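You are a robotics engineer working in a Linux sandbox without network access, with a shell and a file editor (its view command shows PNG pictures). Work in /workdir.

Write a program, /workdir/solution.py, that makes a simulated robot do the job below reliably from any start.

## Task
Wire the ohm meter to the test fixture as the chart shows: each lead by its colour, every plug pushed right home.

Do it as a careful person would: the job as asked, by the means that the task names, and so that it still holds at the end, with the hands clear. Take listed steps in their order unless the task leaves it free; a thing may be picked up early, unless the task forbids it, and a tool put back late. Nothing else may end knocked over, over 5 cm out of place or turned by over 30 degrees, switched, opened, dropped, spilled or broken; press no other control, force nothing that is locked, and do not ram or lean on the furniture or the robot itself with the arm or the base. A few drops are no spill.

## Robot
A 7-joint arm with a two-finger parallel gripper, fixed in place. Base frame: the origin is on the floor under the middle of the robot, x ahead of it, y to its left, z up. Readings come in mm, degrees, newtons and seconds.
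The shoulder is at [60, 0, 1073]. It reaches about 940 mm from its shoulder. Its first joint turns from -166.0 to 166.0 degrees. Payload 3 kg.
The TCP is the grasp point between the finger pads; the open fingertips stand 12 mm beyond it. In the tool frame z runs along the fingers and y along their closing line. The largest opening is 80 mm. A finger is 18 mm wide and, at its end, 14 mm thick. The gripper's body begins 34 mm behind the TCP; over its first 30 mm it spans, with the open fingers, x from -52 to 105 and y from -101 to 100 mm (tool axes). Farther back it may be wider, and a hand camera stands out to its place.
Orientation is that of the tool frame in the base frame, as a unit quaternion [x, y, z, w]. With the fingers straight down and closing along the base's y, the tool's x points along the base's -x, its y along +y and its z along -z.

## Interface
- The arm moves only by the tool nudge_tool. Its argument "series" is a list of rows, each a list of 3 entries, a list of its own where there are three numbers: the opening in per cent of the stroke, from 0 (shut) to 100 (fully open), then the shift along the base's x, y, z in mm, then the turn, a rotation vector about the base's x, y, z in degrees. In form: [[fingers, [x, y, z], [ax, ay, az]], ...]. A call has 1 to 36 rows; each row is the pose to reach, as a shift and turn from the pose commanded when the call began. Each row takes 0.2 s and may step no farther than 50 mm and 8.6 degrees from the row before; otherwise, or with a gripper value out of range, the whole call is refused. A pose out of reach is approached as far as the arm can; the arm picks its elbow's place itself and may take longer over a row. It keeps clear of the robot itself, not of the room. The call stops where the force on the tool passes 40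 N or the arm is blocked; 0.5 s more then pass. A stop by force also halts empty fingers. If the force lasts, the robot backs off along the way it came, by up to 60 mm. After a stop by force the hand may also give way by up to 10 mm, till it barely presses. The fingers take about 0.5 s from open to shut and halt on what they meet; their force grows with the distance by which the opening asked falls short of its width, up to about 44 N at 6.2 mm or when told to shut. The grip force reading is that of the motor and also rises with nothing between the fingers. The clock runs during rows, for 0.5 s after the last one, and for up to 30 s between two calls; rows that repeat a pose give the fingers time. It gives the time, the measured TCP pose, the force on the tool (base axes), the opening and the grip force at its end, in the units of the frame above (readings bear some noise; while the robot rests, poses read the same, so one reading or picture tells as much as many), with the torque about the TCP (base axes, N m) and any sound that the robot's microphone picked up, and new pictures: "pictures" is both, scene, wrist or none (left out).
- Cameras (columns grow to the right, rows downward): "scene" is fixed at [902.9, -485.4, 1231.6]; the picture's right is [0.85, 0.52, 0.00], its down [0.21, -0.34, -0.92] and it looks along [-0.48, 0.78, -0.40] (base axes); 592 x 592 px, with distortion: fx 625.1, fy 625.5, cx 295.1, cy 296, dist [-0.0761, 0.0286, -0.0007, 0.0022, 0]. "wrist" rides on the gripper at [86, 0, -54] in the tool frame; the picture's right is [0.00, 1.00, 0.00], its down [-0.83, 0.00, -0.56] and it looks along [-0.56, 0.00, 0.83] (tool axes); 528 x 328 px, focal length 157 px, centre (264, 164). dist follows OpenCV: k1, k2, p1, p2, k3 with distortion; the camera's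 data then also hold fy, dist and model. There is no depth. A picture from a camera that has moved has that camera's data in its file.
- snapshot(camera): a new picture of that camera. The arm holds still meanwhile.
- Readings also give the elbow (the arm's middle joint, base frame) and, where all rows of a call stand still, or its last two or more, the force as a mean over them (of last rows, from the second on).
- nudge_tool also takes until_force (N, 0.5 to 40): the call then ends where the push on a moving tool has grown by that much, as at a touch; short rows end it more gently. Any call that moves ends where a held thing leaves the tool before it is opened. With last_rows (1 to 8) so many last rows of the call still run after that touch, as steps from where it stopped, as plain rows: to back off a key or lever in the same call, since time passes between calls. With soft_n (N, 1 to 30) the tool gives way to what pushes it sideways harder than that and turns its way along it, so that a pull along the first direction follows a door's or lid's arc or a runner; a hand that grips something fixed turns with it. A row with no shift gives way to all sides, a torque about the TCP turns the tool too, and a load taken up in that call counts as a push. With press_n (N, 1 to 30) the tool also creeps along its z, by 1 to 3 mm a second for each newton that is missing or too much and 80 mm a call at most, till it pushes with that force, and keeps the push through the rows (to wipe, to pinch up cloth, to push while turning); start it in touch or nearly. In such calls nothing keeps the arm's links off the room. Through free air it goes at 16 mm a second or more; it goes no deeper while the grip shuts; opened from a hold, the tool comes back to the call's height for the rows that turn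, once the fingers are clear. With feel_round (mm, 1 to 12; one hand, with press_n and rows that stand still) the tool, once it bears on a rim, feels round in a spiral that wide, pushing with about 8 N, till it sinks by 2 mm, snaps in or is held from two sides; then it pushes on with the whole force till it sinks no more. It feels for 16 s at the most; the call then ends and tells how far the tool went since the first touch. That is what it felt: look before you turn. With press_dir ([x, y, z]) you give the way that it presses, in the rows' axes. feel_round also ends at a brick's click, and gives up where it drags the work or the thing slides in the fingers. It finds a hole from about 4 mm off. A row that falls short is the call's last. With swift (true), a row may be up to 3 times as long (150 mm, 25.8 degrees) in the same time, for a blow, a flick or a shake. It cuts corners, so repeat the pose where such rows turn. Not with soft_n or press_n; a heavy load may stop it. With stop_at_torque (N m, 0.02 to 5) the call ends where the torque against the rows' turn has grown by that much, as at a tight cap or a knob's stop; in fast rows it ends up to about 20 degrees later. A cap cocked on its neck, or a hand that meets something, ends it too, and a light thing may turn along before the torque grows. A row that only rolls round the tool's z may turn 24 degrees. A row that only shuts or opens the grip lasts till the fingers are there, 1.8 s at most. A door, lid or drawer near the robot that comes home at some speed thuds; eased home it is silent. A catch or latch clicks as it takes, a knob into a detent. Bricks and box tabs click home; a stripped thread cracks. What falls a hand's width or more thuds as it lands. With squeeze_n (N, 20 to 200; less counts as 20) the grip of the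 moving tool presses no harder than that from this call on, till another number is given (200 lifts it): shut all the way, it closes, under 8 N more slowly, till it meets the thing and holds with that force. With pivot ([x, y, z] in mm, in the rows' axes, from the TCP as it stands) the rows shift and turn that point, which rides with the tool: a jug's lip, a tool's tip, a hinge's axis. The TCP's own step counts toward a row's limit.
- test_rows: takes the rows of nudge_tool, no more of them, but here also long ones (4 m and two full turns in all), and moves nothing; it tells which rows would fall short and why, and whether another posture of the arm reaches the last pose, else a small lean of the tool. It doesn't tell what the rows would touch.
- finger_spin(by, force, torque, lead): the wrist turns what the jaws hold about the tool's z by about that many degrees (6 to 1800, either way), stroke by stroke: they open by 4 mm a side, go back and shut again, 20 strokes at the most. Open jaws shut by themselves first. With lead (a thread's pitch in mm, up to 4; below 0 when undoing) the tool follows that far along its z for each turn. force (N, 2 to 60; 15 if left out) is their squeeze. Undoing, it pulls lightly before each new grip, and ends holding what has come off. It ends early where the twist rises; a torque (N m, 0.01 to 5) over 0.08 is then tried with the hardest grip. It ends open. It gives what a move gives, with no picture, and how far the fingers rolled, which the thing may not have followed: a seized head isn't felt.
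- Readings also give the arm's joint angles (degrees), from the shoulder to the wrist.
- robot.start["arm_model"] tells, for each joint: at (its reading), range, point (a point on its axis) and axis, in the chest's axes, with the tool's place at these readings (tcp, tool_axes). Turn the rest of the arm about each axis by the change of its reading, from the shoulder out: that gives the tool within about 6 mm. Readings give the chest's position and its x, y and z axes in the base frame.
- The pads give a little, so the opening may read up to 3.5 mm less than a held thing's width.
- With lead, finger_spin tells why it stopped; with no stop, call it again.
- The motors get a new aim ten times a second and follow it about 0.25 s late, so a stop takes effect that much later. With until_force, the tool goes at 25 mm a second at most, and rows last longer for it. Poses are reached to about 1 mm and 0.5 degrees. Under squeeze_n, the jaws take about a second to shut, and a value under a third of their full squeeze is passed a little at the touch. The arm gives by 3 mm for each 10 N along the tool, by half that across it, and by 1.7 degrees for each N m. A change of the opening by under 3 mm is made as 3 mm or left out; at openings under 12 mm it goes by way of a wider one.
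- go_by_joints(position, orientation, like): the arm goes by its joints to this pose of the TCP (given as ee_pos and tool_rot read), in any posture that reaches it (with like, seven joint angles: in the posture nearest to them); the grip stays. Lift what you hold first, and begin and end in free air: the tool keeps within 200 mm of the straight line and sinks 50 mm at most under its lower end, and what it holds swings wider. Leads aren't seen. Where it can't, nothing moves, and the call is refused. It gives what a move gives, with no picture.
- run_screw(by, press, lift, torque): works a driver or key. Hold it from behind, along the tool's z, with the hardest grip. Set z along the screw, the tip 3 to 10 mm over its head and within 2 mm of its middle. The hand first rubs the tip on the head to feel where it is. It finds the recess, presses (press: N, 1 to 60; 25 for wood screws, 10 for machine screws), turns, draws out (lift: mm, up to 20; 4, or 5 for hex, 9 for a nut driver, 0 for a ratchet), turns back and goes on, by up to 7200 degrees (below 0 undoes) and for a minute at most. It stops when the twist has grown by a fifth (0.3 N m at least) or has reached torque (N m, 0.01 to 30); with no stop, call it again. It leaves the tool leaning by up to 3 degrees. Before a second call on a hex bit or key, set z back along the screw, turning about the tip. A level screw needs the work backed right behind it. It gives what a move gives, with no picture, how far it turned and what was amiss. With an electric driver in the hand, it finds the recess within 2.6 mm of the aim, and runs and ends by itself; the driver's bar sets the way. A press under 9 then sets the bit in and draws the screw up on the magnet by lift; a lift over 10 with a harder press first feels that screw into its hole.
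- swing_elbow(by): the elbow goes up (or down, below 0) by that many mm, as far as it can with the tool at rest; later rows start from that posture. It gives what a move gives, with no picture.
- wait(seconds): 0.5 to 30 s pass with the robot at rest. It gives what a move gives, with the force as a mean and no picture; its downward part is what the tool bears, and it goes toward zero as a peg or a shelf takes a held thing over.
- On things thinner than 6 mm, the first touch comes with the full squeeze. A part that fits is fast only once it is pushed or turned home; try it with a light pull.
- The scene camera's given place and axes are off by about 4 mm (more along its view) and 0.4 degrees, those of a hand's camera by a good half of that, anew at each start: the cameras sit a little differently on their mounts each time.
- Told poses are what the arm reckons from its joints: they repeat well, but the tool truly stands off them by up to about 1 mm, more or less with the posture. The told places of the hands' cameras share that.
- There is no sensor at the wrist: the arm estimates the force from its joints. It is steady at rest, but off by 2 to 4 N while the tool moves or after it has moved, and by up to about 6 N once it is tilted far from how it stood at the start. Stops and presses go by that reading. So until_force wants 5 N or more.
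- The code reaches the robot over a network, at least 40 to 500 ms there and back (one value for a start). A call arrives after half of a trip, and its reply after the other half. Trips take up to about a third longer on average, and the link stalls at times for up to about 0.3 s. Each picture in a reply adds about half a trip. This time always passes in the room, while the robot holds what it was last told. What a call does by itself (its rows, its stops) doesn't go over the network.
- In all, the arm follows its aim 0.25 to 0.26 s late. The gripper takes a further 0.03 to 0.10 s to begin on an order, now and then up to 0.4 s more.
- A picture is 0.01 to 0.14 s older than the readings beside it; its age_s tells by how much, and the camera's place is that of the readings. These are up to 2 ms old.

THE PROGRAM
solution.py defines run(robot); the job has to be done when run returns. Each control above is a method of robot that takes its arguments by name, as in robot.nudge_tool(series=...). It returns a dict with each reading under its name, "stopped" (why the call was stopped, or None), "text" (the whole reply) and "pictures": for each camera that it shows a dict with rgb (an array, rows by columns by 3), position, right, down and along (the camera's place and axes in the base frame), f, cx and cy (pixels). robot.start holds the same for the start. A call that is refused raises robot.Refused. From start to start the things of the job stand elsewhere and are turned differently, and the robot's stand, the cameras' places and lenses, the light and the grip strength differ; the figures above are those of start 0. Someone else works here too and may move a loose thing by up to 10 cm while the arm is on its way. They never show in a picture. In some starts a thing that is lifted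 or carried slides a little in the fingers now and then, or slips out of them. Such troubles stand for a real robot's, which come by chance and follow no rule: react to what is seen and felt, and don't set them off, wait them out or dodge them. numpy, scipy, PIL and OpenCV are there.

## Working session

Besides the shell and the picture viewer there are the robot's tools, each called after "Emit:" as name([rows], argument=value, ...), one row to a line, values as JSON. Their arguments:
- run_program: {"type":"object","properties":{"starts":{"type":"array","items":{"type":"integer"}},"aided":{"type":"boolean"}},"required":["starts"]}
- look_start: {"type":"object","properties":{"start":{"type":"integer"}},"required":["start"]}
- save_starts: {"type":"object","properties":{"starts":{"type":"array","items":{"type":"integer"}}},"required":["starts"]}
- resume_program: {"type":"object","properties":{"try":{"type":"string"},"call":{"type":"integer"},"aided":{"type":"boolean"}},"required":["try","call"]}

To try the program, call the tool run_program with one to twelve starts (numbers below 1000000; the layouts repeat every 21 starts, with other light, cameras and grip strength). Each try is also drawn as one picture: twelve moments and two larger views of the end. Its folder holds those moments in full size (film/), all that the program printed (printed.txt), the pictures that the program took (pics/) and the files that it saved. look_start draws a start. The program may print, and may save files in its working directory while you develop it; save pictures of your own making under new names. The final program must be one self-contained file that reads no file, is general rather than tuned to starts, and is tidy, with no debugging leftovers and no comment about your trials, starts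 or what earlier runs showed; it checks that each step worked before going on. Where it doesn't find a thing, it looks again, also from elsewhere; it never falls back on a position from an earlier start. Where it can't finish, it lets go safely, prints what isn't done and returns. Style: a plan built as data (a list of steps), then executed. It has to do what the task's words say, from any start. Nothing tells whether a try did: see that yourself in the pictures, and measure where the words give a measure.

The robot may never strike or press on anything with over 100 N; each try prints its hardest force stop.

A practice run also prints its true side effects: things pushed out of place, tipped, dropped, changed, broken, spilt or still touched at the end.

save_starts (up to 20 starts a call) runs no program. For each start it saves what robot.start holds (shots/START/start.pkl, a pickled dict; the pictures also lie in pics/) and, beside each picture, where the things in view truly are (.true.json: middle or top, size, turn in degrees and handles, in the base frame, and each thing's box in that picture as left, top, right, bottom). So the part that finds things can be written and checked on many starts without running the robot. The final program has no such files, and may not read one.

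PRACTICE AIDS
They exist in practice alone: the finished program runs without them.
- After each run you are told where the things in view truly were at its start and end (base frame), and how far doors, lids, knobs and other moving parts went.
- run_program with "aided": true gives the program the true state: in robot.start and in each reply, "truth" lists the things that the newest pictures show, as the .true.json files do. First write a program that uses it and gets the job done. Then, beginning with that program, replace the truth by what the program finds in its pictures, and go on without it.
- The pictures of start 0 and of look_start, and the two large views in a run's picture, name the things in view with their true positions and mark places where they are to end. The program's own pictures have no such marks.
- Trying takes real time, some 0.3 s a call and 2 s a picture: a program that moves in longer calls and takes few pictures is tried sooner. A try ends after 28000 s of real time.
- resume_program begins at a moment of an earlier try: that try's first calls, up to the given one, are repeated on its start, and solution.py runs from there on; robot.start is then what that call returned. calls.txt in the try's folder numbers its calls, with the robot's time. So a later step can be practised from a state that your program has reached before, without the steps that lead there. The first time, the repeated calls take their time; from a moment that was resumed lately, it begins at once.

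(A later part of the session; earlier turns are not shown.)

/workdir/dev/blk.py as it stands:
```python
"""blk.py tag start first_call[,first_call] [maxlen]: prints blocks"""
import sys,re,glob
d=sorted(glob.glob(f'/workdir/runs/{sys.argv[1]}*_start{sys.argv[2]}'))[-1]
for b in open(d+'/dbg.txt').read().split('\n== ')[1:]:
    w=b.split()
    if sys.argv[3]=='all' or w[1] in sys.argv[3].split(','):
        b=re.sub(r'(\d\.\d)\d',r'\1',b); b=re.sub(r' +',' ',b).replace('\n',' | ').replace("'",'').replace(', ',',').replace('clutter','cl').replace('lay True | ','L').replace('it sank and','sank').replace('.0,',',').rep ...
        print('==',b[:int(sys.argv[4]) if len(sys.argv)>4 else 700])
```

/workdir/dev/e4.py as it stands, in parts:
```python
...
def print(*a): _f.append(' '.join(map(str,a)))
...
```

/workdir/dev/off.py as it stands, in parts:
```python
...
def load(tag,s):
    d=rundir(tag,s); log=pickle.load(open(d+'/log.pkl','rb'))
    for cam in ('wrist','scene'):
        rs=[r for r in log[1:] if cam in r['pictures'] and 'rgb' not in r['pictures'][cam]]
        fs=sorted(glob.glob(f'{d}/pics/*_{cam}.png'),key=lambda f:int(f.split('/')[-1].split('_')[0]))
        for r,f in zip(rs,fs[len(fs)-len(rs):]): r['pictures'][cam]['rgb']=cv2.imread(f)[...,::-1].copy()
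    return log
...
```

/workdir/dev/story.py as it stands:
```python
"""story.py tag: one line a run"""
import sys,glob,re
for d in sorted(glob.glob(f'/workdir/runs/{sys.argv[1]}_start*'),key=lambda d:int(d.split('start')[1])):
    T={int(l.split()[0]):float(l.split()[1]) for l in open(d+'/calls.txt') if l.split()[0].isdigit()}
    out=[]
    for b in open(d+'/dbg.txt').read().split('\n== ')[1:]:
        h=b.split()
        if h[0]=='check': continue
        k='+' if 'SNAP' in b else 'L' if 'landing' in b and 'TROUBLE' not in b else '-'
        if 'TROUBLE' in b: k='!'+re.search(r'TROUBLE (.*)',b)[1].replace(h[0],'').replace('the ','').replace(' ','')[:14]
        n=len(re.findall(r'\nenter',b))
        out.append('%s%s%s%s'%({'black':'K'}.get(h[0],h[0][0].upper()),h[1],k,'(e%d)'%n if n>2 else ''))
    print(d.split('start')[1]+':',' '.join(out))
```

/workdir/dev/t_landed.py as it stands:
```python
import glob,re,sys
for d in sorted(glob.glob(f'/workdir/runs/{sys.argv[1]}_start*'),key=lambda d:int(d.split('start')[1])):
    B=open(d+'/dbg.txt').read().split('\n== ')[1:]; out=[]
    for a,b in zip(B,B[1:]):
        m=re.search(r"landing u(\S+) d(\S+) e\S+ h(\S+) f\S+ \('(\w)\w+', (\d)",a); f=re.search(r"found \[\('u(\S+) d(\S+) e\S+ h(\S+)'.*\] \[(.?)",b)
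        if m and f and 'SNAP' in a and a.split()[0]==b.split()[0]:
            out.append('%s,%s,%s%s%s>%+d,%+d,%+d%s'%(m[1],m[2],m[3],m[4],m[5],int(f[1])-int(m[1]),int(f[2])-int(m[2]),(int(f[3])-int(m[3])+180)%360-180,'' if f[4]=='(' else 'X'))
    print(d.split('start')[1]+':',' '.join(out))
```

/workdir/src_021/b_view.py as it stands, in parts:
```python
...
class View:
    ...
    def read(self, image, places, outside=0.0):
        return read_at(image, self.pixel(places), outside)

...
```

Emit:
run_program(starts=[21,29,30,31,32,33,37,40,41,23,24,27], aided=true)

```text
start 21: the program ran to its end; ended at 1111 s after 504 calls; force stops 0; side effects: none; picture: runs/025_start21/film.png
truly, at the start (base frame, mm): red lead middle [237.0, 451.0, 742.0]; red plug middle [384.0, 425.0, 746.0], turned -96.0 degrees; red plug middle [372.0, 387.0, 746.0], turned -102.0 degrees; yellow lead middle [526.0, 103.0, 742.0]; yellow plug middle [408.0, 195.0, 746.0], turned -150.0 degrees; yellow plug middle [437.0, 223.0, 746.0], turned -146.0 degrees; blue lead middle [719.0, 187.0, 742.0]; blue plug middle [686.0, 40.0, 746.0], turned 176.0 degrees; blue plug middle [648.0, 54.0, 746.0], turned -144.0 degrees; black lead middle [214.0, 353.0, 738.0]; black plug middle [359.0, 319.0, 746.0], turned 70.0 degrees; black plug middle [346.0, 282.0, 746.0], turned 70.0 degrees; green lead middle [578.0, 228.0, 742.0]; green plug middle [443.0, 292.0, 746.0], turned -139.0 degrees; green plug middle [465.0, 326.0, 746.0], turned 79.0 degrees; ohm meter middle [438.0, 544.0, 767.0], turned -45.0 degrees
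truly, at the end (base frame, mm): red lead middle [507.0, 515.0, 843.0]; red plug middle [574.0, 374.0, 806.0], turned -149.0 degrees; red plug middle [355.0, 574.0, 806.0], turned 54.0 degrees; yellow lead middle [519.0, 530.0, 826.0]; yellow plug middle [552.0, 407.0, 806.0], turned 57.0 degrees; yellow plug middle [383.0, 546.0, 806.0], turned 33.0 degrees; blue lead middle [538.0, 407.0, 832.0]; blue plug middle [411.0, 518.0, 806.0], turned -152.0 degrees; blue plug middle [617.0, 306.0, 806.0], turned 41.0 degrees; black lead middle [558.0, 374.0, 827.0]; black plug middle [638.0, 273.0, 806.0], turned 17.0 degrees; black plug middle [440.0, 489.0, 806.0], turned 66.0 degrees; green lead middle [593.0, 454.0, 831.0]; green plug middle [595.0, 340.0, 806.0], turned 40.0 degrees; green plug middle [468.0, 461.0, 806.0], turned -7.0 degrees; ohm meter middle [438.0, 544.0, 767.0], turned -45.0 degrees
All ten plugs are home.

start 29: the program ran to its end; ended at 1420 s after 675 calls; force stops 0; side effects: none; picture: runs/025_start29/film.png
truly, at the start (base frame, mm): red lead middle [222.0, 649.0, 742.0]; red plug middle [333.0, 548.0, 746.0], turned -129.0 degrees; red plug middle [302.0, 522.0, 746.0], turned -135.0 degrees; yellow lead middle [501.0, 231.0, 742.0]; yellow plug middle [368.0, 300.0, 746.0], turned -136.0 degrees; yellow plug middle [391.0, 332.0, 746.0], turned -133.0 degrees; blue lead middle [744.0, 339.0, 742.0]; blue plug middle [696.0, 197.0, 746.0], turned 170.0 degrees; blue plug middle [660.0, 215.0, 746.0], turned 164.0 degrees; black lead middle [242.0, 518.0, 742.0]; black plug middle [334.0, 400.0, 746.0], turned -24.0 degrees; black plug middle [300.0, 380.0, 746.0], turned -122.0 degrees; green lead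 middle [592.0, 317.0, 742.0]; green plug middle [477.0, 391.0, 746.0], turned -121.0 degrees; green plug middle [490.0, 429.0, 746.0], turned 78.0 degrees; ohm meter middle [403.0, 651.0, 767.0], turned -45.0 degrees
truly, at the end (base frame, mm): red lead middle [480.0, 630.0, 846.0]; red plug middle [550.0, 505.0, 806.0], turned -129.0 degrees; red plug middle [319.0, 680.0, 806.0], turned -2.0 degrees; yellow lead middle [427.0, 576.0, 818.0]; yellow plug middle [348.0, 652.0, 806.0], turned 11.0 degrees; yellow plug middle [520.0, 532.0, 806.0], turned 34.0 degrees; blue lead middle [512.0, 579.0, 845.0]; blue plug middle [609.0, 451.0, 806.0], turned 51.0 degrees; blue plug middle [376.0, 624.0, 806.0], turned -124.0 degrees; black lead middle [562.0, 547.0, 842.0]; black plug middle [638.0, 424.0, 806.0], turned -122.0 degrees; black plug middle [404.0, 595.0, 806.0], turned 38.0 degrees; green lead middle [548.0, 579.0, 823.0]; green plug middle [433.0, 567.0, 806.0], turned -150.0 degrees; green plug middle [579.0, 478.0, 806.0], turned -47.0 degrees; ohm meter middle [403.0, 651.0, 767.0], turned -45.0 degrees
All ten plugs are home.

start 30: the program ran to its end; ended at 1475 s after 741 calls; force stops 0; side effects: none; picture: runs/025_start30/film.png
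truly, at the start (base frame, mm): red lead middle [156.0, 529.0, 743.0]; red plug middle [306.0, 497.0, 746.0], turned -130.0 degrees; red plug middle [290.0, 476.0, 746.0], turned -110.0 degrees; yellow lead middle [425.0, 117.0, 724.0]; yellow plug middle [356.0, 246.0, 746.0], turned 15.0 degrees; yellow plug middle [395.0, 257.0, 746.0], turned 15.0 degrees; blue lead middle [773.0, 92.0, 742.0]; blue plug middle [630.0, 46.0, 746.0], turned 108.0 degrees; blue plug middle [623.0, 85.0, 746.0], turned 121.0 degrees; black lead middle [227.0, 491.0, 744.0]; black plug middle [304.0, 362.0, 746.0], turned -156.0 degrees; black plug middle [267.0, 346.0, 746.0], turned -154.0 degrees; green lead middle [507.0, 211.0, 742.0]; green plug middle [407.0, 323.0, 746.0], turned -170.0 degrees; green plug middle [440.0, 345.0, 746.0], turned 47.0 degrees; test fixture middle [584.0, 399.0, 777.0], turned -60.0 degrees
truly, at the end (base frame, mm): red lead middle [219.0, 368.0, 741.0]; red plug middle [321.0, 466.0, 746.0], turned 140.0 degrees; red plug middle [339.0, 463.0, 746.0], turned -53.0 degrees; yellow lead middle [435.0, 517.0, 830.0]; yellow plug middle [348.0, 581.0, 806.0], turned -167.0 degrees; yellow plug middle [511.0, 449.0, 806.0], turned 104.0 degrees; blue lead middle [493.0, 442.0, 826.0]; blue plug middle [376.0, 553.0, 806.0], turned -144.0 degrees; blue plug middle [571.0, 345.0, 806.0], turned 20.0 degrees; black lead middle [478.0, 461.0, 837.0]; black plug middle [404.0, 525.0, 806.0], turned 51.0 degrees; black plug middle [591.0, 311.0, 806.0], turned -131.0 degrees; green lead middle [505.0, 372.0, 817.0]; green plug middle [551.0, 380.0, 806.0], turned 18.0 degrees; green plug middle [433.0, 496.0, 806.0], turned -154.0 degrees; ohm meter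 middle [403.0, 580.0, 767.0], turned -45.0 degrees
Not done: the red plug is not home in the meter; the red plug is not home in the fixture

start 31: the program ran to its end; ended at 1264 s after 517 calls; force stops 0; side effects: none; picture: runs/025_start31/film.png
truly, at the start (base frame, mm): red lead middle [132.0, 724.0, 742.0]; red plug middle [265.0, 655.0, 746.0], turned -113.0 degrees; red plug middle [243.0, 623.0, 746.0], turned -119.0 degrees; yellow lead middle [404.0, 284.0, 734.0]; yellow plug middle [349.0, 421.0, 746.0], turned 7.0 degrees; yellow plug middle [387.0, 433.0, 746.0], turned 13.0 degrees; blue lead middle [733.0, 365.0, 742.0]; blue plug middle [671.0, 228.0, 746.0], turned 156.0 degrees; blue plug middle [637.0, 250.0, 746.0], turned 168.0 degrees; black lead middle [112.0, 630.0, 742.0]; black plug middle [238.0, 548.0, 746.0], turned 26.0 degrees; black plug middle [212.0, 518.0, 746.0], turned -118.0 degrees; green lead middle [386.0, 375.0, 744.0]; green plug middle [292.0, 493.0, 746.0], turned -150.0 degrees; green plug middle [327.0, 513.0, 746.0], turned -151.0 degrees
truly, at the end (base frame, mm): red lead middle [460.0, 703.0, 848.0]; red plug middle [536.0, 565.0, 806.0], turned -123.0 degrees; red plug middle [319.0, 751.0, 806.0], turned 50.0 degrees; yellow lead middle [428.0, 665.0, 832.0]; yellow plug middle [507.0, 593.0, 806.0], turned -70.0 degrees; yellow plug middle [348.0, 723.0, 806.0], turned -10.0 degrees; blue lead middle [540.0, 646.0, 822.0]; blue plug middle [376.0, 694.0, 806.0], turned -136.0 degrees; blue plug middle [592.0, 508.0, 806.0], turned 52.0 degrees; black lead middle [527.0, 588.0, 825.0]; black plug middle [620.0, 480.0, 806.0], turned 40.0 degrees; black plug middle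 [404.0, 666.0, 806.0], turned -164.0 degrees; green lead middle [540.0, 628.0, 832.0]; green plug middle [564.0, 536.0, 806.0], turned 125.0 degrees; green plug middle [433.0, 638.0, 806.0], turned 37.0 degrees; ohm meter middle [403.0, 721.0, 767.0], turned -45.0 degrees
All ten plugs are home.

start 32: the program ran to its end; ended at 1511 s after 640 calls; force stops 0; side effects: ts red lead a on the floor; ts red lead b on the floor; picture: runs/025_start32/film.png
truly, at the start (base frame, mm): red lead middle [270.0, 570.0, 742.0]; red plug middle [343.0, 439.0, 746.0], turned -147.0 degrees; red plug middle [306.0, 425.0, 746.0], turned -153.0 degrees; yellow lead middle [543.0, 183.0, 742.0]; yellow plug middle [401.0, 232.0, 746.0], turned -127.0 degrees; yellow plug middle [419.0, 268.0, 746.0], turned -126.0 degrees; blue lead middle [684.0, 163.0, 742.0]; blue plug middle [682.0, 13.0, 746.0], turned -157.0 degrees; blue plug middle [643.0, 18.0, 746.0], turned -94.0 degrees; black lead middle [230.0, 480.0, 742.0]; black plug middle [308.0, 352.0, 746.0], turned -31.0 degrees; black plug middle [272.0, 336.0, 746.0], turned -128.0 degrees; green lead middle [459.0, 239.0, 746.0]; green plug middle [370.0, 357.0, 746.0], turned 66.0 degrees; green plug middle [405.0, 377.0, 746.0], turned 33.0 degrees; test fixture middle [636.0, 395.0, 777.0], turned -37.0 degrees
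truly, at the end (base frame, mm): yellow lead middle [448.0, 456.0, 835.0]; yellow plug middle [383.0, 546.0, 806.0], turned 125.0 degrees; yellow plug middle [549.0, 413.0, 807.0], turned 53.0 degrees; blue lead middle [555.0, 417.0, 831.0]; blue plug middle [411.0, 518.0, 806.0], turned -129.0 degrees; blue plug middle [645.0, 341.0, 806.0], turned 60.0 degrees; black lead middle [582.0, 441.0, 843.0]; black plug middle [677.0, 317.0, 806.0], turned 98.0 degrees; black plug middle [440.0, 489.0, 806.0], turned 53.0 degrees; green lead middle [530.0, 445.0, 830.0]; green plug middle [468.0, 461.0, 806.0], turned 51.0 degrees; green plug middle [613.0, 365.0, 806.0], turned -124.0 degrees; ohm meter middle [438.0, 545.0, 767.0], turned -45.0 degrees; test fixture middle [636.0, 395.0, 777.0], turned -37.0 degrees; wiring chart middle [714.0, 640.0, 873.0], turned -44.0 degrees
Not done: the red plug is not home in the meter; the red plug is not home in the fixture

start 33: the program ran to its end; ended at 1189 s after 551 calls; force stops 0; side effects: none; picture: runs/025_start33/film.png
truly, at the start (base frame, mm): red lead middle [254.0, 744.0, 742.0]; red plug middle [334.0, 615.0, 746.0], turned -157.0 degrees; red plug middle [295.0, 605.0, 746.0], turned -163.0 degrees; yellow lead middle [539.0, 270.0, 742.0]; yellow plug middle [433.0, 371.0, 746.0], turned -140.0 degrees; yellow plug middle [461.0, 399.0, 746.0], turned -139.0 degrees; blue lead middle [795.0, 225.0, 742.0]; blue plug middle [654.0, 174.0, 746.0], turned 117.0 degrees; blue plug middle [645.0, 213.0, 746.0], turned 151.0 degrees; black lead middle [210.0, 562.0, 742.0]; black plug middle [340.0, 487.0, 746.0], turned 28.0 degrees; black plug middle [315.0, 456.0, 746.0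], turned -115.0 degrees; green lead middle [532.0, 403.0, 742.0]; green plug middle [410.0, 490.0, 746.0], turned -157.0 degrees; green plug middle [437.0, 519.0, 746.0], turned 60.0 degrees
truly, at the end (base frame, mm): red lead middle [433.0, 612.0, 844.0]; red plug middle [525.0, 536.0, 806.0], turned -137.0 degrees; red plug middle [320.0, 751.0, 806.0], turned -51.0 degrees; yellow lead middle [486.0, 683.0, 837.0]; yellow plug middle [499.0, 567.0, 806.0], turned 35.0 degrees; yellow plug middle [348.0, 723.0, 806.0], turned 6.0 degrees; blue lead middle [511.0, 621.0, 828.0]; blue plug middle [576.0, 475.0, 806.0], turned 110.0 degrees; blue plug middle [376.0, 694.0, 806.0], turned 40.0 degrees; black lead middle [491.0, 586.0, 833.0]; black plug middle [404.0, 666.0, 806.0], turned 42.0 degrees; black plug middle [602.0, 444.0, 806.0], turned -148.0 degrees; green lead middle [479.0, 603.0, 835.0]; green plug middle [433.0, 638.0, 806.0], turned 55.0 degrees; green plug middle [551.0, 506.0, 806.0], turned -112.0 degrees; test fixture middle [580.0, 530.0, 777.0], turned -50.0 degrees
All ten plugs are home.

start 37: the program ran to its end; ended at 1045 s after 506 calls; force stops 0; side effects: none; picture: runs/025_start37/film.png
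truly, at the start (base frame, mm): red lead middle [232.0, 538.0, 742.0]; red plug middle [355.0, 453.0, 746.0], turned -121.0 degrees; red plug middle [328.0, 423.0, 746.0], turned -127.0 degrees; yellow lead middle [487.0, 143.0, 742.0]; yellow plug middle [374.0, 241.0, 746.0], turned -152.0 degrees; yellow plug middle [403.0, 267.0, 746.0], turned -151.0 degrees; blue lead middle [746.0, 273.0, 742.0]; blue plug middle [682.0, 137.0, 746.0], turned 155.0 degrees; blue plug middle [649.0, 158.0, 746.0], turned 168.0 degrees; black lead middle [121.0, 518.0, 742.0]; black plug middle [249.0, 440.0, 746.0], turned 27.0 degrees; black plug middle [223.0, 409.0, 746.0], turned -117.0 degrees; green lead middle [447.0, 287.0, 742.0]; green plug middle [299.0, 310.0, 746.0], turned -131.0 degrees; green plug middle [310.0, 349.0, 746.0], turned 106.0 degrees; test fixture middle [585.0, 416.0, 777.0], turned -38.0 degrees
truly, at the end (base frame, mm): red lead middle [475.0, 481.0, 860.0]; red plug middle [530.0, 411.0, 806.0], turned 105.0 degrees; red plug middle [320.0, 610.0, 806.0], turned 2.0 degrees; yellow lead middle [480.0, 562.0, 829.0]; yellow plug middle [499.0, 436.0, 806.0], turned 54.0 degrees; yellow plug middle [348.0, 581.0, 806.0], turned 13.0 degrees; blue lead middle [519.0, 463.0, 845.0]; blue plug middle [376.0, 553.0, 806.0], turned -153.0 degrees; blue plug middle [593.0, 362.0, 806.0], turned 48.0 degrees; black lead middle [546.0, 474.0, 844.0]; black plug middle [625.0, 337.0, 806.0], turned -158.0 degrees; black plug middle [404.0, 525.0, 806.0], turned 37.0 degrees; green lead middle [513.0, 444.0, 826.0]; green plug middle [433.0, 496.0, 806.0], turned 45.0 degrees; green plug middle [562.0, 386.0, 806.0], turned -10.0 degrees; ohm meter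 middle [403.0, 580.0, 767.0], turned -45.0 degrees
All ten plugs are home.

start 40: the program ran to its end; ended at 1367 s after 650 calls; force stops 0; side effects: none; picture: runs/025_start40/film.png
truly, at the start (base frame, mm): red lead middle [210.0, 570.0, 742.0]; red plug middle [328.0, 478.0, 746.0], turned -124.0 degrees; red plug middle [299.0, 450.0, 746.0], turned -130.0 degrees; yellow lead middle [457.0, 174.0, 742.0]; yellow plug middle [359.0, 288.0, 746.0], turned -164.0 degrees; yellow plug middle [393.0, 309.0, 746.0], turned -161.0 degrees; blue lead middle [764.0, 165.0, 742.0]; blue plug middle [627.0, 104.0, 746.0], turned 115.0 degrees; blue plug middle [616.0, 142.0, 746.0], turned 127.0 degrees; black lead middle [107.0, 511.0, 742.0]; black plug middle [236.0, 436.0, 746.0], turned 28.0 degrees; black plug middle [212.0, 404.0, 746.0], turned -115.0 degrees; green lead middle [435.0, 253.0, 743.0]; green plug middle [340.0, 370.0, 746.0], turned 34.0 degrees; green plug middle [374.0, 390.0, 746.0], turned -176.0 degrees; ohm meter middle [368.0, 615.0, 767.0], turned -45.0 degrees
truly, at the end (base frame, mm): red lead middle [422.0, 562.0, 861.0]; red plug middle [491.0, 434.0, 806.0], turned 50.0 degrees; red plug middle [284.0, 645.0, 806.0], turned -30.0 degrees; yellow lead middle [419.0, 535.0, 830.0]; yellow plug middle [312.0, 617.0, 806.0], turned -152.0 degrees; yellow plug middle [465.0, 465.0, 806.0], turned 42.0 degrees; blue lead middle [471.0, 516.0, 829.0]; blue plug middle [542.0, 372.0, 806.0], turned 73.0 degrees; blue plug middle [341.0, 588.0, 806.0], turned 37.0 degrees; black lead middle [446.0, 478.0, 834.0]; black plug middle [369.0, 560.0, 806.0], turned 46.0 degrees; black plug middle [568.0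, 342.0, 806.0], turned -68.0 degrees; green lead middle [525.0, 519.0, 831.0]; green plug middle [516.0, 403.0, 806.0], turned 37.0 degrees; green plug middle [397.0, 532.0, 806.0], turned -23.0 degrees; test fixture middle [546.0, 427.0, 777.0], turned -50.0 degrees
All ten plugs are home.

start 41: the program ran to its end; ended at 1391 s after 636 calls; force stops 0; side effects: none; picture: runs/025_start41/film.png
truly, at the start (base frame, mm): red lead middle [163.0, 540.0, 742.0]; red plug middle [309.0, 507.0, 746.0], turned -97.0 degrees; red plug middle [295.0, 469.0, 746.0], turned -106.0 degrees; yellow lead middle [456.0, 100.0, 732.0]; yellow plug middle [381.0, 229.0, 746.0], turned 20.0 degrees; yellow plug middle [419.0, 242.0, 746.0], turned 20.0 degrees; blue lead middle [736.0, 183.0, 742.0]; blue plug middle [690.0, 40.0, 746.0], turned 163.0 degrees; blue plug middle [654.0, 57.0, 746.0], turned 175.0 degrees; black lead middle [277.0, 519.0, 744.0]; black plug middle [380.0, 413.0, 746.0], turned -38.0 degrees; black plug middle [348.0, 390.0, 746.0], turned 21.0 degrees; green lead middle [592.0, 227.0, 742.0]; green plug middle [457.0, 293.0, 746.0], turned -148.0 degrees; green plug middle [480.0, 327.0, 746.0], turned 69.0 degrees; test fixture middle [582.0, 405.0, 777.0], turned -42.0 degrees
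truly, at the end (base frame, mm): red lead middle [465.0, 518.0, 846.0]; red plug middle [320.0, 609.0, 806.0], turned -144.0 degrees; red plug middle [527.0, 404.0, 806.0], turned 50.0 degrees; yellow lead middle [475.0, 560.0, 825.0]; yellow plug middle [497.0, 431.0, 806.0], turned 117.0 degrees; yellow plug middle [348.0, 581.0, 806.0], turned 23.0 degrees; blue lead middle [512.0, 489.0, 825.0]; blue plug middle [586.0, 350.0, 806.0], turned 94.0 degrees; blue plug middle [376.0, 553.0, 806.0], turned 46.0 degrees; black lead middle [555.0, 469.0, 829.0]; black plug middle [405.0, 525.0, 806.0], turned -169.0 degrees; black plug middle [615.0, 323.0, 806.0], turned -82.0 degrees; green lead middle [551.0, 500.0, 820.0]; green plug middle [433.0, 497.0, 806.0], turned 154.0 degrees; green plug middle [556.0, 377.0, 806.0], turned -117.0 degrees; ohm meter middle [403.0, 580.0, 767.0], turned -45.0 degrees
All ten plugs are home.

start 23: the program ran to its end; ended at 1159 s after 493 calls; force stops 0; side effects: none; picture: runs/025_start23/film.png
truly, at the start (base frame, mm): red lead middle [208.0, 635.0, 742.0]; red plug middle [324.0, 542.0, 746.0], turned -125.0 degrees; red plug middle [296.0, 514.0, 746.0], turned -131.0 degrees; yellow lead middle [405.0, 282.0, 742.0]; yellow plug middle [288.0, 375.0, 746.0], turned -148.0 degrees; yellow plug middle [317.0, 403.0, 746.0], turned -145.0 degrees; blue lead middle [701.0, 250.0, 742.0]; blue plug middle [602.0, 137.0, 746.0], turned 139.0 degrees; blue plug middle [576.0, 167.0, 746.0], turned 152.0 degrees; black lead middle [109.0, 537.0, 741.0]; black plug middle [251.0, 489.0, 746.0], turned 63.0 degrees; black plug middle [233.0, 453.0, 746.0], turned 63.0 degrees; green lead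 middle [535.0, 387.0, 742.0]; green plug middle [392.0, 432.0, 746.0], turned -139.0 degrees; green plug middle [409.0, 468.0, 746.0], turned 77.0 degrees
truly, at the end (base frame, mm): red lead middle [421.0, 617.0, 844.0]; red plug middle [284.0, 716.0, 806.0], turned -178.0 degrees; red plug middle [501.0, 517.0, 806.0], turned 64.0 degrees; yellow lead middle [424.0, 611.0, 832.0]; yellow plug middle [312.0, 687.0, 806.0], turned -177.0 degrees; yellow plug middle [469.0, 541.0, 806.0], turned 68.0 degrees; blue lead middle [483.0, 553.0, 827.0]; blue plug middle [341.0, 659.0, 806.0], turned -141.0 degrees; blue plug middle [565.0, 470.0, 806.0], turned 62.0 degrees; black lead middle [464.0, 566.0, 820.0]; black plug middle [369.0, 631.0, 809.0], turned 38.0 degrees; black plug middle [598.0, 446.0, 806.0], turned -149.0 degrees; green lead middle [505.0, 620.0, 832.0]; green plug middle [397.0, 602.0, 806.0], turned 146.0 degrees; green plug middle [533.0, 494.0, 806.0], turned -117.0 degrees; ohm meter middle [368.0, 686.0, 767.0], turned -45.0 degrees
All ten plugs are home.

start 24: the program ran to its end; ended at 1223 s after 537 calls; force stops 0; side effects: none; picture: runs/025_start24/film.png
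truly, at the start (base frame, mm): red lead middle [265.0, 606.0, 742.0]; red plug middle [388.0, 521.0, 746.0], turned -121.0 degrees; red plug middle [361.0, 491.0, 746.0], turned -127.0 degrees; yellow lead middle [400.0, 222.0, 730.0]; yellow plug middle [326.0, 351.0, 746.0], turned 18.0 degrees; yellow plug middle [364.0, 364.0, 746.0], turned 18.0 degrees; blue lead middle [712.0, 303.0, 742.0]; blue plug middle [704.0, 153.0, 746.0], turned 177.0 degrees; blue plug middle [664.0, 161.0, 746.0], turned -170.0 degrees; black lead middle [179.0, 545.0, 742.0]; black plug middle [304.0, 463.0, 746.0], turned 25.0 degrees; black plug middle [278.0, 433.0, 746.0], turned -118.0 degrees; green lead middle [519.0, 318.0, 742.0]; green plug middle [399.0, 407.0, 746.0], turned -158.0 degrees; green plug middle [427.0, 436.0, 746.0], turned 58.0 degrees
truly, at the end (base frame, mm): red lead middle [438.0, 564.0, 839.0]; red plug middle [320.0, 680.0, 806.0], turned -164.0 degrees; red plug middle [531.0, 488.0, 806.0], turned -15.0 degrees; yellow lead middle [436.0, 602.0, 828.0]; yellow plug middle [506.0, 519.0, 806.0], turned 16.0 degrees; yellow plug middle [348.0, 652.0, 806.0], turned 111.0 degrees; blue lead middle [503.0, 519.0, 826.0]; blue plug middle [376.0, 624.0, 806.0], turned -136.0 degrees; blue plug middle [580.0, 425.0, 806.0], turned 43.0 degrees; black lead middle [479.0, 518.0, 828.0]; black plug middle [404.0, 595.0, 806.0], turned 38.0 degrees; black plug middle [605.0, 393.0, 806.0], turned -93.0 degrees; green lead middle [557.0, 569.0, 832.0]; green plug middle [556.0, 456.0, 806.0], turned 46.0 degrees; green plug middle [433.0, 567.0, 806.0], turned -22.0 degrees; ohm meter middle [403.0, 651.0, 767.0], turned -45.0 degrees
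All ten plugs are home.

start 27: the program ran to its end; ended at 1174 s after 542 calls; force stops 0; side effects: none; picture: runs/025_start27/film.png
truly, at the start (base frame, mm): red lead middle [308.0, 599.0, 742.0]; red plug middle [457.0, 585.0, 746.0], turned -99.0 degrees; red plug middle [447.0, 546.0, 746.0], turned -87.0 degrees; yellow lead middle [565.0, 346.0, 742.0]; yellow plug middle [427.0, 410.0, 746.0], turned -132.0 degrees; yellow plug middle [452.0, 442.0, 746.0], turned 68.0 degrees; blue lead middle [732.0, 333.0, 743.0]; blue plug middle [708.0, 183.0, 746.0], turned 178.0 degrees; blue plug middle [673.0, 197.0, 746.0], turned 135.0 degrees; black lead middle [320.0, 658.0, 744.0]; black plug middle [369.0, 518.0, 746.0], turned -173.0 degrees; black plug middle [328.0, 507.0, 746.0], turned 39.0 degrees; green lead middle [637.0, 354.0, 743.0]; green plug middle [519.0, 441.0, 746.0], turned -128.0 degrees; green plug middle [538.0, 469.0, 746.0], turned -145.0 degrees
truly, at the end (base frame, mm): red lead middle [530.0, 699.0, 838.0]; red plug middle [596.0, 554.0, 806.0], turned -141.0 degrees; red plug middle [390.0, 751.0, 806.0], turned 49.0 degrees; yellow lead middle [558.0, 674.0, 823.0]; yellow plug middle [573.0, 587.0, 806.0], turned 24.0 degrees; yellow plug middle [419.0, 723.0, 806.0], turned 46.0 degrees; blue lead middle [568.0, 578.0, 830.0]; blue plug middle [447.0, 694.0, 806.0], turned -146.0 degrees; blue plug middle [641.0, 489.0, 806.0], turned 37.0 degrees; black lead middle [557.0, 607.0, 849.0]; black plug middle [475.0, 666.0, 806.0], turned 55.0 degrees; black plug middle [664.0, 456.0, 806.0], turned -146.0 degrees; green lead middle [618.0, 644.0, 855.0]; green plug middle [503.0, 638.0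, 806.0], turned 96.0 degrees; green plug middle [619.0, 522.0, 806.0], turned -114.0 degrees; ohm meter middle [474.0, 721.0, 767.0], turned -45.0 degrees
All ten plugs are home.
```

```bash
cd /workdir; python3 dev/story.py 025; python3 dev/t_landed.py 025 | cut -c1-170
```

```text
21: Y35+ Y81+ B112+ B161+ K193+ K246- K260+ K295+ G328+ G373+ R404+ R452+
23: B36+ B84+ Y114+ Y158+ K188+ K240+ R276+ R321+ G351- G363- G373L G404+ G450+
24: B38+ B82+ Y114+ Y166+ K198+(e4) K266+ G298+ G349+ R395- R407- R417L R447+ R494+
27: B44+ B93+ Y127+ Y171+(e3) K221+ K271+ G303- R315+ R359+ G405- G417L G447+ G494+
29: Y44+ Y93!plugsitsbadlyi(e5) Y150!plugsitsbadlyi(e5) Y203+ K230+ K280+ B315+ B366+ G398- R410- G420- G430L G460+ G510+ R543- R555L R586+ R631+
30: B35+ B84+ Y117+(e3) Y171+ K204+ K267+ G300+(e3) G355!plug'spindidno(e6) G434!plug'spindidno(e6) G512+ R542- R554- R564!leadcan'tbetak R566- R576!leadcan'tbetak R577- R587!leadcan'tbetak R588- R598!leadcan'tbetak R599- R609!leadcan'tbetak R610- R620!leadcan'tbetak R633- R645!leadcan'tbetak R646- R656!leadslippedinf R695- R707!leadcan'tbetak R708-
31: B36+ B88+ K118+ K165+ Y197- G209+ G252+ R283+ R328+ Y358- Y370L Y403+(e4) Y473+
32: B35+ B83+ Y115- K127+ K174+ G206+ G252+ R285- Y297+ Y354!leadslippedinf(e7) R435- R447!leadiscaught R472- R484L R518- R534!leadcan'tbetak R535- R545!leadcan'tbetak R546- R556!leadcan'tbetak R557- R567!leadcan'tbetak Y587+
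33: B37+ B82+ K114+ K159+ Y190+ Y237+ G268- R281- G291- G301L G330+ G390+ R423- R435L R462+ R507+
37: Y35+ Y85+ G117+ G162+ K194+ K239+ B270+ B318+ R355- R367- R377L R408+ R454+
40: B36+ B84+ K115+ K161!plug'spindidno(e6) K241+ Y274- G286+ G335+(e4) R382- Y394+ Y444+ R476- R488L R519+ R570+(e6)
41: B34+ B86+ Y121+ Y172+(e3) K212- G224- R234- K244- K254L K283+(e3) K336+ G368- G380L G413+(e3) G467+(e3) R528+ R581+
21: -440,246,120m1>+8,-2,+19 440,219,-120f3>-15,-16,+19 -360,174,120m3>+250,-159,-103X 440,219,-120f4>+12,+7,-20 400,193,-120f2>-2,+4,-11 60,154,-120m0>-14,-11,-4
23: 440,234,-120f3>-8,-13,+3 320,201,-120f0>+0,+0,-6 200,176,-120m3>-21,+1,+25 360,194,-120f1>-16,-15,-1 400,221,-120f2>-7,+3,-54
24: 420,234,-120f3>+0,-6,-9 -440,249,120m1>+2,-7,+6 -400,190,120m3>+9,-5,-13 400,199,-120f2>-1,+4,-10 360,176,-120f1>+10,+18,+5
27: 440,224,-120f3>-9,-8,+16 -360,192,135m1>+7,-17,-10 -340,179,120m3>+2,+5,+8 60,150,-120m0>-24,+0,-17 -320,168,120m4>-1,+18,+1
29: 300,195,-120f0>+9,+0,-15 200,182,-120m3>-3,-10,-6 440,265,-120f3>-23,-19,+21 420,212,-120f2>+12,+24,-10 60,156,-120m0>+20,+5,-7
30: 440,225,-120f3>+2,+2,+16 360,148,-120f0>-11,-11,+24 -360,149,120m3>+1,+3,-10 400,197,-120f2>-6,+3,-4
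31: 340,200,-120f3>-4,-7,-24 440,267,-120f4>-19,-14,+20 220,168,-120m4>+68,+49,-13 60,164,-120m0>-16,-9,-18 340,139,-120f0>-65,-25,+54
32: 440,238,-120f3>-14,-15,-5 -380,191,120m3>+9,+1,+14 -320,164,120m4>+15,-20,+11 320,207,-120f0>+0,-2,-10
33: -360,191,120m2>+19,+0,+20 -360,191,120m3>+2,+3,+17 340,165,-120f0>+34,+27,-7 -340,166,120m4>+6,+17,-8 360,178,-120f1>+7,+24,+49
37: 320,196,-120f0>-8,+8,-21 220,175,-120m4>-15,-27,+6 180,170,-120m3>-4,-6,-9 440,225,-120f3>-5,-8,+7 360,216,-120f1>+8,+11,-4
40: -420,224,120m2>+11,-7,+9 -400,182,120m3>+4,-2,-8 400,200,-120f2>+14,+18,-16 320,129,-120f0>+4,+0,+0 360,158,-120f1>+24,+21,+16
41: -400,188,120m2>+6,+0,+7 320,171,-120f0>-5,-11,-18 -360,146,120m3>-10,+14,+17 400,211,-120f2>-4,+8,-51 360,159,-120f1>-16,-17,+0
```

```bash
cd /workdir && python3 dev/blk.py 025 23 188,240 900; grep "^H" runs/025_start23/dbg.txt | tr '\n' ';' | cut -c1-500; echo; grep -n "pop" runs/025_start23/dbg.txt; echo; python3 dev/blk.py 025 32 354,435,447,472,484,518 1100
```

```text
== black 188 #30 #31 #32 | found [(u-73 d153 e82 h-71,0.0),(u-60 d190 e44 h-71,0.0)] [((40,0,0),3),((40,0,0),3)] #33 | close u-73 d155 e80 h-71 0.0 moved 2.0 | take (40,0,0) cl 0.0 high -0.0 | width 11.2 #34 | slide 0.5 T(ax1 tilt-1) | landing u200 d176 e86 h-120 f190 (meter,3) 2.7 | carry (meter,3) 0 wound 0.0 #35 | slide -1.3 T(ax-1 tilt3) | enter 0 0 -0.0 [-0.3,-0.2,0. ] | enter 10 0 -0.8 [ 0.1,-0.6,-10.5] | push -2.0 25.0 SNAP
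== black 240 #36 | found [(u179 d177 e82 h-95,0.1)] [((40,0,0),4)] #37 | close u179 d179 e81 h-96 0.1 moved 1.5 | take (40,0,0) cl 0.1 high -0.1 | width 10.4 #38 | slide -0.9 T(ax-0 tilt0) | carry (fixture,4) 0 wound 0.0 #39 | slide -1.7 T(ax-2 tilt14) | enter 0 0 0.9 [-0.1,0.1,-0.9] | enter 10 0 1.6 [ 0.1,-1.1,-10.9] | push -2.0 24.1 SNAP
H m0 0.00 T-0;H m1 0.00 T-0;H m2 -0.20 T-0;H m3 4.00 T3;H m4 0.20 T-0;H f1 1.00 T-0;H f0 1.00 T-0;H f3 0.80 T-0;H f4 0.80 T-0;H f2 1.00 T-0 #69;


== yellow 354 #53 | found [(u320 d205 e96 h-130,0.0)] [((40,0,0),4)] #54 | close u320 d206 e96 h-130 0.0 moved 0.7 | take (40,0,0) cl 5.1 high 0.4 | width 10.8 #55 | slide -0.3 T(ax0 tilt0) | carry (meter,1) -6 wound 0.0 #56 | slide -1.3 T(ax-1 tilt1) | enter 0 0 0.7 [ 0.4,-0.4,-0.8] | enter 10 0 -0.7 [ 0. ,-0.3,-0.1] | enter -7 0 0.6 [ 0.2,-0.2,0.2] | enter 10 1.5 -0.3 [-2.4,-0.7,-0.5] | enter 10 -1.5 0.5 [ 2. ,-0.7,-4.5] | enter 16 0 4.5 [-0.7,-0.6,-9.1] | push -5.7 17.2 no snap #57 | slide -0.5 T(ax-11 tilt63) | sweep False [-0. ,-0.7,2.6] | enter 0 0 10.5 [ 0.6,-0.6,-10.6] | regrip 0.0 | TROUBLE the yellow lead slipped in the fingers #58 | again meter 0.6 #59 | H m0 None T? | H m1 10.8 T? | H m2 -0.2 T-0 | H m3 -0.2 T-0 | H m4 -0.2 T-0 #60 | again fixture 0.6 #61 | H f1 None T? | H f0 1.4 T-0 | H f3 0.8 T-0 | H f4 0.0 T-0 | H f2 1.0 T-0
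== red 435 #62 #63 #64 | found [(u-138 d107 e128 h-113,0.0),(u-124 d69 e166 h-113,0.0)] []
== red 447 | found [(u-138 d107 e128 h-113,0.0),(u-124 d69 e166 h-113,0.0)] [((0,180,-7),6),((0,180,-12),14)] #65 | close u-136 d107 e128 h-116 0.0 moved 1.6 | take (0,180,-7) cl 2.1 high 0.5 | width 10.8 | landing u-60 d157 e78 h100 f206 None 1.5 | snag 397.2 stopped in row 12: the force on the tool changed by as much  | TROUBLE the red lead is caught
== red 472 #66 #67 #68 | found [] []
== red 484 | found [] [] #69 | cord u-267 d214 e23 h127 (0,162,0) | take (0,162,0) cl 9.3 high 0.5 | width 3.0 | landing u-340 d189 e78 h-100 f206 None 1.0 |  [518 t=1270] nudge_tool thud,thud [ 0.2,0.3,-0.6]
== red 518 #70 #71 #72 | found [] []
```

```bash
cd /workdir && python3 dev/blk.py 025 30 355,434,512,542,554,564,576,656,695 900; echo; python3 dev/blk.py 025 29 93,150,203 900; echo; python3 dev/blk.py 025 40 161,241,570 900
```

```text
== green 355 #47 | found [(u394 d200 e107 h-124,0.0)] [((40,0,0),2)] #48 | close u394 d201 e106 h-124 0.0 moved 0.5 | take (40,0,0) cl 0.0 high 0.9 | width 11.0 #49 | slide -0.7 T(ax-2 tilt0) | carry (meter,4) -6 wound 0.0 #50 | slide -2.1 T(ax-1 tilt3) | enter 0 0 -0.8 [ 0.3,-0.5,0.9] | enter 10 0 -0.8 [ 0.3,-0.1,0.9] | enter -7 0 -0.9 [0.4,0.1,0.9] | enter 10 1.5 -1.0 [-1.4,-0.6,0.8] | enter 10 -1.5 -0.8 [ 0.6,-0.3,0.1] | enter 16 0 -0.6 [ 0.1,-0. ,-0.1] | TROUBLE the green plugs pin did not find the socket #51 | again meter 1.3 #52 | H m0 None T? | H m1 0.2 T-0 | H m2 -0.2 T-0 | H m3 0.1 T-0 | H m4 None T? #53 | again fixture 0.0 #54 | H f1 None T? | H f0 6.5 T-0 | H f3 1.6 T-0 | H f4 1.6 T-0 | H f2 1.4 T-0
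== green 434 #55 | found [(u369 d160 e146 h-122,0.0)] [((40,0,0),2)] #56 | close u369 d161 e145 h-122 0.0 moved 0.8 | take (40,0,0) cl 0.0 high 0.9 | width 10.5 #57 | slide 0.1 T(ax-1 tilt0) | carry (meter,4) -6 wound 0.0 #58 | slide -0.9 T(ax-1 tilt-0) | enter 0 0 0.1 [ 0.1,0.1,-0.1] | enter 10 0 -0.6 [-0.4,-0.2,-5. ] | enter -7 0 -0.9 [-0.1,1.2,-0.7] | enter 10 1.5 -0.6 [-1.4,-0.2,-0.8] | enter 10 -1.5 -0.6 [ 1.1,0.2,-0. ] | enter 16 0 -0.6 [ 0.4,0.1,-0.1] | TROUBLE the green plugs pin did not find the socket #59 | again meter 1.3 #60 | H m0 None T? | H m1 -0.2 T-0 | H m2 -0.6 T-0 | H m3 -2.2 T-0 | H m4 None T? #61 | again fixture 0.9 #62 | H f1 None T? | H f0 6.3 T-0 | H f3 1.4 T-0 | H f4 1.2 T-0 | H f2 1.4 T-0
== green 512 #63 | found [(u368 d160 e144 h-108,0.0)] [((40,0,0),2)] #64 | close u369 d161 e143 h-108 0.0 moved 0.9 | take (40,0,0) cl 0.0 high 0.9 | width 10.8 #65 | slide -0.3 T(ax-1 tilt0) | carry (meter,4) -6 wound 0.0 #66 | slide -1.7 T(ax-1 tilt1) | enter 0 0 6.7 [-0.2,0.4,-6.7] | push 0.6 0.7 SNAP
== red 542 #67 #68 #69 | found [] []
== red 554 #70 #71 #72 | found [] []
== red 564 | found [] [] | TROUBLE the red lead cant be taken anywhere
== red 576 | found [] [] | TROUBLE the red lead cant be taken anywhere
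== red 656 | found [] [] #96 | cord u-120 d203 e30 h-15 (0,180,-7) | take (0,180,-7) cl 69.6 high 0.9 | width 2.2 | landing u-200 d157 e76 h-100 f190 None 1.1 |  [669 t=1365] nudge_tool stopped in row 5: the held thing left the tool; the commanded pose is now the measured one [-1.1,0.4,1. ] | TROUBLE the red lead slipped in the fingers #97 | again meter 0.6 #98 | H m0 None T? | H m1 0.2 T-0 | H m2 0.0 T-0 | H m3 0.0 T-0 | H m4 0.3 T-0 #99 | again fixture 0.0 #100 | H f1 None T? | H f0 6.7 T-0 | H f3 1.8 T-0 | H f4 0.0 T-0 | H f2 1.6 T-0
== red 695 #101 #102 #103 | found [] []

== yellow 93 #19 | found [(u309 d195 e99 h-135,0.0)] [((40,0,0),2)] #20 | close u308 d194 e99 h-136 0.0 moved 0.6 | take (40,0,0) cl 2.4 high 0.3 | width 10.9 #21 | slide -0.9 T(ax1 tilt0) | carry (meter,1) 6 wound 0.0 #22 | slide -1.3 T(ax-1 tilt1) | enter 0 0 -0.2 [ 0.1,-0.1,0.3] | enter 10 0 -0.4 [-0.2,-0.6,-1.2] | enter -7 0 0.5 [ 0.5,0.9,-0.1] | enter 10 1.5 0.4 [-2.1,-1.1,-2.3] | enter 10 -1.5 2.2 [ 1.6,-0.5,-7.1] | push -5.7 19.5 no snap #23 | slide None T(ax-11 tilt61) | TROUBLE the yellow plug sits badly in the fingers
== yellow 150 #24 | found [(u261 d143 e139 h166,0.0)] [((40,0,0),2)] #25 | close u261 d144 e138 h166 0.0 moved 1.0 | take (40,0,0) cl 3.3 high 0.3 | width 10.9 #26 | slide 0.5 T(ax1 tilt-1) | carry (meter,1) 6 wound 0.0 #27 | slide 0.7 T(ax1 tilt2) | enter 0 0 -0.2 [0.4,0.3,0.3] | enter 10 0 -0.5 [-0.5,-0.7,-1.4] | enter -7 0 1.0 [-0.5,0.8,-0.5] | enter 10 1.5 0.3 [-2.4,-1.6,-4.5] | enter 10 -1.5 4.5 [ 1.7,0.1,-9.5] | push -7.8 13.0 no snap #28 | slide None T(ax-9 tilt66) | TROUBLE the yellow plug sits badly in the fingers
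== yellow 203 #29 | found [(u244 d120 e160 h158,0.0)] [((40,7,0),12)] #30 | close u243 d121 e159 h157 0.0 moved 1.1 | take (40,7,0) cl 9.4 high 0.4 | width 10.5 #31 | slide 1.5 T(ax1 tilt0) | carry (meter,1) 6 wound 0.0 #32 | slide 0.7 T(ax1 tilt1) | enter 0 0 7.2 [-0.5,0.1,-7.2] | push -0.3 21.7 SNAP

== black 161 #26 | found [(u-396 d180 e149 h112,0.0)] [((40,0,0),2)] #27 | close u-396 d180 e149 h112 0.0 moved 0.6 | take (40,0,0) cl 0.0 high 0.5 | width 11.0 #28 | slide 0.5 T(ax1 tilt0) | carry (fixture,4) 6 wound 0.0 | refused [137.,44.,-70.,124.,83.,58.,6.] [148.,56.,-86.,134.,85.,59.,-18.] |  line [146.,43.,-82.,135.,76.,47.,-16.]  | refused [146.,43.,-82.,135.,76.,47.,-16.] [148.,63.,-93.,140.,84.,56.,-41.] |  line [149.,45.,-90.,141.,72.,39.,-37.] #29 | slide -1.3 T(ax-1 tilt5) | enter 0 0 -0.7 [-0.1,0.4,0.7] | enter 10 0 -0.7 [0.2,0.3,0.7] | enter -7 0 -0.8 [ 0.2,-0.4,-5.2] | enter 10 1.5 -0.8 [-1.5,-0.4,0.4] | enter 10 -1.5 -0.7 [ 1.5,0.3,-0.2] | enter 16 0 -0.9 [ 0.2,0.3,-4.3] | TROUBLE the black plugs pin did not find the socket #30 | again meter 0.0 #31 | H m0 None T? | H m1 None T? | H m2 -0.4 T-0 | H m3 -0.2 T-0 | H m4 None T? #32 | again fixture 0.0 #33 | H f1 None T? | H f
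== black 241 #34 | found [(u-389 d173 e151 h61,0.0)] [((40,0,0),4)] #35 | close u-388 d172 e151 h61 0.1 moved 1.3 | take (40,0,0) cl 15.9 high 0.6 | width 10.6 #36 | slide 1.1 T(ax2 tilt-1) | carry (fixture,4) 6 wound 0.0 | refused [145.,43.,-70.,130.,97.,38.,18.] [151.,55.,-85.,137.,91.,49.,-12.] |  line [149.,42.,-80.,138.,85.,37.,-12.]  | refused [149.,42.,-80.,138.,85.,37.,-12.] [148.,63.,-93.,140.,84.,56.,-41.] |  line [150.,44.,-90.,142.,71.,38.,-37.] #37 | slide 0.9 T(ax1 tilt1) | enter 0 0 6.6 [-0.1,-0.2,-6.7] | push 0.1 2.7 SNAP
== red 570 #74 | found [(u384 d179 e121 h-104,0.0)] [((40,0,0),3)] #75 | close u384 d179 e121 h-104 0.0 moved 0.6 | take (40,0,0) cl 0.7 high 0.0 | width 11.0 #76 | slide 0.7 T(ax0 tilt1) | carry (meter,0) 6 wound 0.0 #77 | slide 0.1 T(ax-1 tilt7) | enter 0 0 1.2 [ 0.7,1.1,-1.4] | enter 10 0 1.0 [-0.1,0.1,-0.5] | enter -7 0 1.1 [-0.1,0.8,-2.5] | enter 10 1.5 1.0 [-1.3,0.3,-0.7] | enter 10 -1.5 1.0 [ 1.7,0.6,-1.3] | enter 16 0 0.9 [-0.4,0.1,-7.5] | push -3.4 25.1 SNAP
```

```bash
cd /workdir && python3 - <<'EOF'
exec(open('/workdir/dev/off.py').read())
log=load('025',30)
for n in (50,58,66):
    r=log[n]; print(n,r['ee_pos'],[t for t in r['truth'] if t['name']=='green plug'])
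print([t for t in log[50]['truth'] if 'plug' not in t['name'] and 'lead' not in t['name']])
EOF
cat dev/t_enter.py | head -40; grep -n "def centre_of_disc" -A32 src/b_view.py; grep -n "def barrel_end" -A25 src/c_leads.py
```

```text
50 [426.2, 489.3, 872.7] [{'name': 'green plug', 'centre': [551.0, 380.0, 806.0], 'size': [12.0, 12.0, 58.0], 'yaw': 16.0, 'tilt': 0, 'foot_top_z': [777.0, 835.0]}, {'name': 'green plug', 'centre': [432.0, 495.0, 863.0], 'size': [12.0, 12.0, 58.0], 'yaw': -42.0, 'tilt': 3, 'foot_top_z': [834.0, 893.0]}]
58 [424.8, 489.5, 874.1] [{'name': 'green plug', 'centre': [551.0, 380.0, 806.0], 'size': [12.0, 12.0, 58.0], 'yaw': 17.0, 'tilt': 0, 'foot_top_z': [777.0, 835.0]}, {'name': 'green plug', 'centre': [432.0, 496.0, 864.0], 'size': [12.0, 12.0, 58.0], 'yaw': -108.0, 'tilt': 0, 'foot_top_z': [835.0, 893.0]}]
66 [425.2, 489.5, 873.3] [{'name': 'green plug', 'centre': [551.0, 380.0, 806.0], 'size': [12.0, 12.0, 58.0], 'yaw': 18.0, 'tilt': 0, 'foot_top_z': [777.0, 835.0]}, {'name': 'green plug', 'centre': [432.0, 496.0, 863.0], 'size': [12.0, 12.0, 58.0], 'yaw': -154.0, 'tilt': 1, 'foot_top_z': [834.0, 893.0]}]
[{'name': 'ohm meter', 'centre': [403.0, 580.0, 767.0], 'size': [220.0, 140.0, 55.0], 'yaw': -45.0, 'tilt': 0, 'foot_top_z': [740.0, 795.0]}]
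exec(open('/workdir/dev/off.py').read())
import re
tag=sys.argv[1]
for s in sys.argv[2].split(','):
    out={'m':[],'f':[]}; sock=None
    for l in open(rundir(tag,s)+'/dbg.txt'):
        if m:=re.match(r"carry \('(\w)\w+', (\d)\) (\S+)",l): sock=m[1]; k=m[2]
        if m:=re.search(r'tilt(-?\d+)',l): tilt=int(m[1])
        if m:=re.match(r'enter (\S+) \[(.*)\]',l):
            e=np.array(eval(m[2])); ok=e[2]<-6 and np.hypot(*e[:2])<5
            out[sock].append(('%s:t%d(%.0f,%.0f)'%(k,tilt,*e[:2]) if ok else '%s:t%d FAIL'%(k,tilt)).replace('-0','0'))
    print(s,'M',' '.join(out['m']),' F',' '.join(out['f']))
170:def centre_of_disc(view, guess):
171-    """The pixel of the middle of a socket's disc, from its outline, or None where too little of that shows."""
172-    spokes, radii = towards(np.arange(0, 360, 7.5)), np.arange(6.5, 17.0, 0.25)
173-    image, centre = np.log(view.rgb + 0.1), np.array(guess, float)
174-    for slack in (4.5, 2.5, 1.5):
175-        places = centre + spokes[:, None] * radii[:, None]
176-        profile = view.read(image, places)
177-        step = np.median(profile[:, :6].mean(1) - profile[:, -16:-8].mean(1), 0)
178-        if np.linalg.norm(step) < 0.15:
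179-            return None
180-        slope = -ndimage.gaussian_filter1d(profile @ step / (step @ step), 2.5, axis=1, order=1)
181-        weight = np.clip(slope * (abs(radii - DISC_RADIUS) < slack + 1), 0, None)
182-        weight = np.clip(weight - 0.5 * weight.max(1, keepdims=True), 0, None)
183-        radius = weight @ radii / (weight.sum(1) + 1e-9)
184-        use = view.shows(places).all(1) & (slope.max(1) > 0.02)
185-        model = np.column_stack([spokes[:, :2], np.ones(len(spokes))])
186-        for limit in (2.5, 1.2, 0.8):
187-            if use.sum() < 0.6 * len(spokes):
188-                return None
189-            fit = np.linalg.lstsq(model[use], radius[use], rcond=None)[0]
190-            use &= abs(model @ fit - radius) < limit
191-        centre[:2] += fit[:2]
192-    return view.pixel(centre) if abs(fit[2] - DISC_RADIUS) < 1.5 and np.hypot(*fit[:2]) < 0.6 else None
193-
194-
195-def find_again(view, box, lighter):
196-    """The box near where it was, by its row of discs, in which plugs may stand. None where no row shows."""
197-    sheet = Sheet(box.middle, box.heading, 220, 160, 1.5)
198-    image = cv2.GaussianBlur(np.log(view.read(view.rgb.min(-1), sheet.places()) + 0.06), (0, 0), 1) * (1 if lighter else -1)
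199-    grid, ring = sheet.pixel(sheet.places()), towards(np.arange(0, 360, 22.5))[:, :2] * sheet.scale
200-    steps = np.sort([read_at(image, grid + 9.5 * d) - read_at(image, grid + 13.5 * d) for d in ring], 0)
201-    discs = cv2.GaussianBlur(np.clip(steps[5:11].mean(0), 0, 0.6), (0, 0), 1.5)
202-    middles, found = grid[70:-70, 160:-160], []
95:def barrel_end(view, plug):
96-    """How far ahead of where plug has it the front end of a held barrel shows, or None."""
97-    along = np.arange(-7.5, 17, 0.2)
98-    beside_pin = np.outer([-4.0, -3.2, 3.2, 4.0], np.cross(unit(plug.middle - view.place), plug.axis))
99-    profile = view.read(np.log(view.rgb + 0.1), plug.middle + (BARREL_HALF + along)[:, None, None] * plug.axis + beside_pin)
100-    slope = np.linalg.norm(ndimage.gaussian_filter1d(profile, 3.5, axis=0, order=1), axis=-1).mean(1) / 0.2
101-    edges = along[(slope == ndimage.maximum_filter1d(slope, 15)) & (slope > max(0.15, 0.45 * slope.max()))]
102-    return float(edges[0]) if len(edges) else None
103-
104-
105-def standing_height(view, socket, colour):
106-    """How far a plug stands over its socket, seen from the side. None where no such plug shows.
107-
108-    The barrel's foot tells unless a cord lies there, else its shoulder; with both hidden the answer is 0.
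109-    """
110-    side, levels, own = unit(np.cross(socket - view.place, UP)), np.arange(-6, 53, 0.2), view.tints[colour]
111-    middle = (levels > 8) & (levels < 27)
112-
113-    def face(*across):
114-        bulge = np.sqrt(np.clip(BARREL_RADIUS ** 2 - np.square(across), 0, None))
115-        return socket + levels[:, None, None] * UP + np.outer(across, side) + np.outer(bulge, np.cross(side, UP))
116-
117-    shift = max(np.outer(np.arange(-3, 3.1, 0.25), side),
118-                key=lambda s: view.read(own, face(-4.8, 4.8, -7.2, 7.2)[middle] + s).mean(0) @ [1, 1, -1, -1])
119-    places = face(-4.8, 4.8, 0, -3, 3) + shift
120-    painted = view.read(own, places[middle]).mean(1) > 0.4
```

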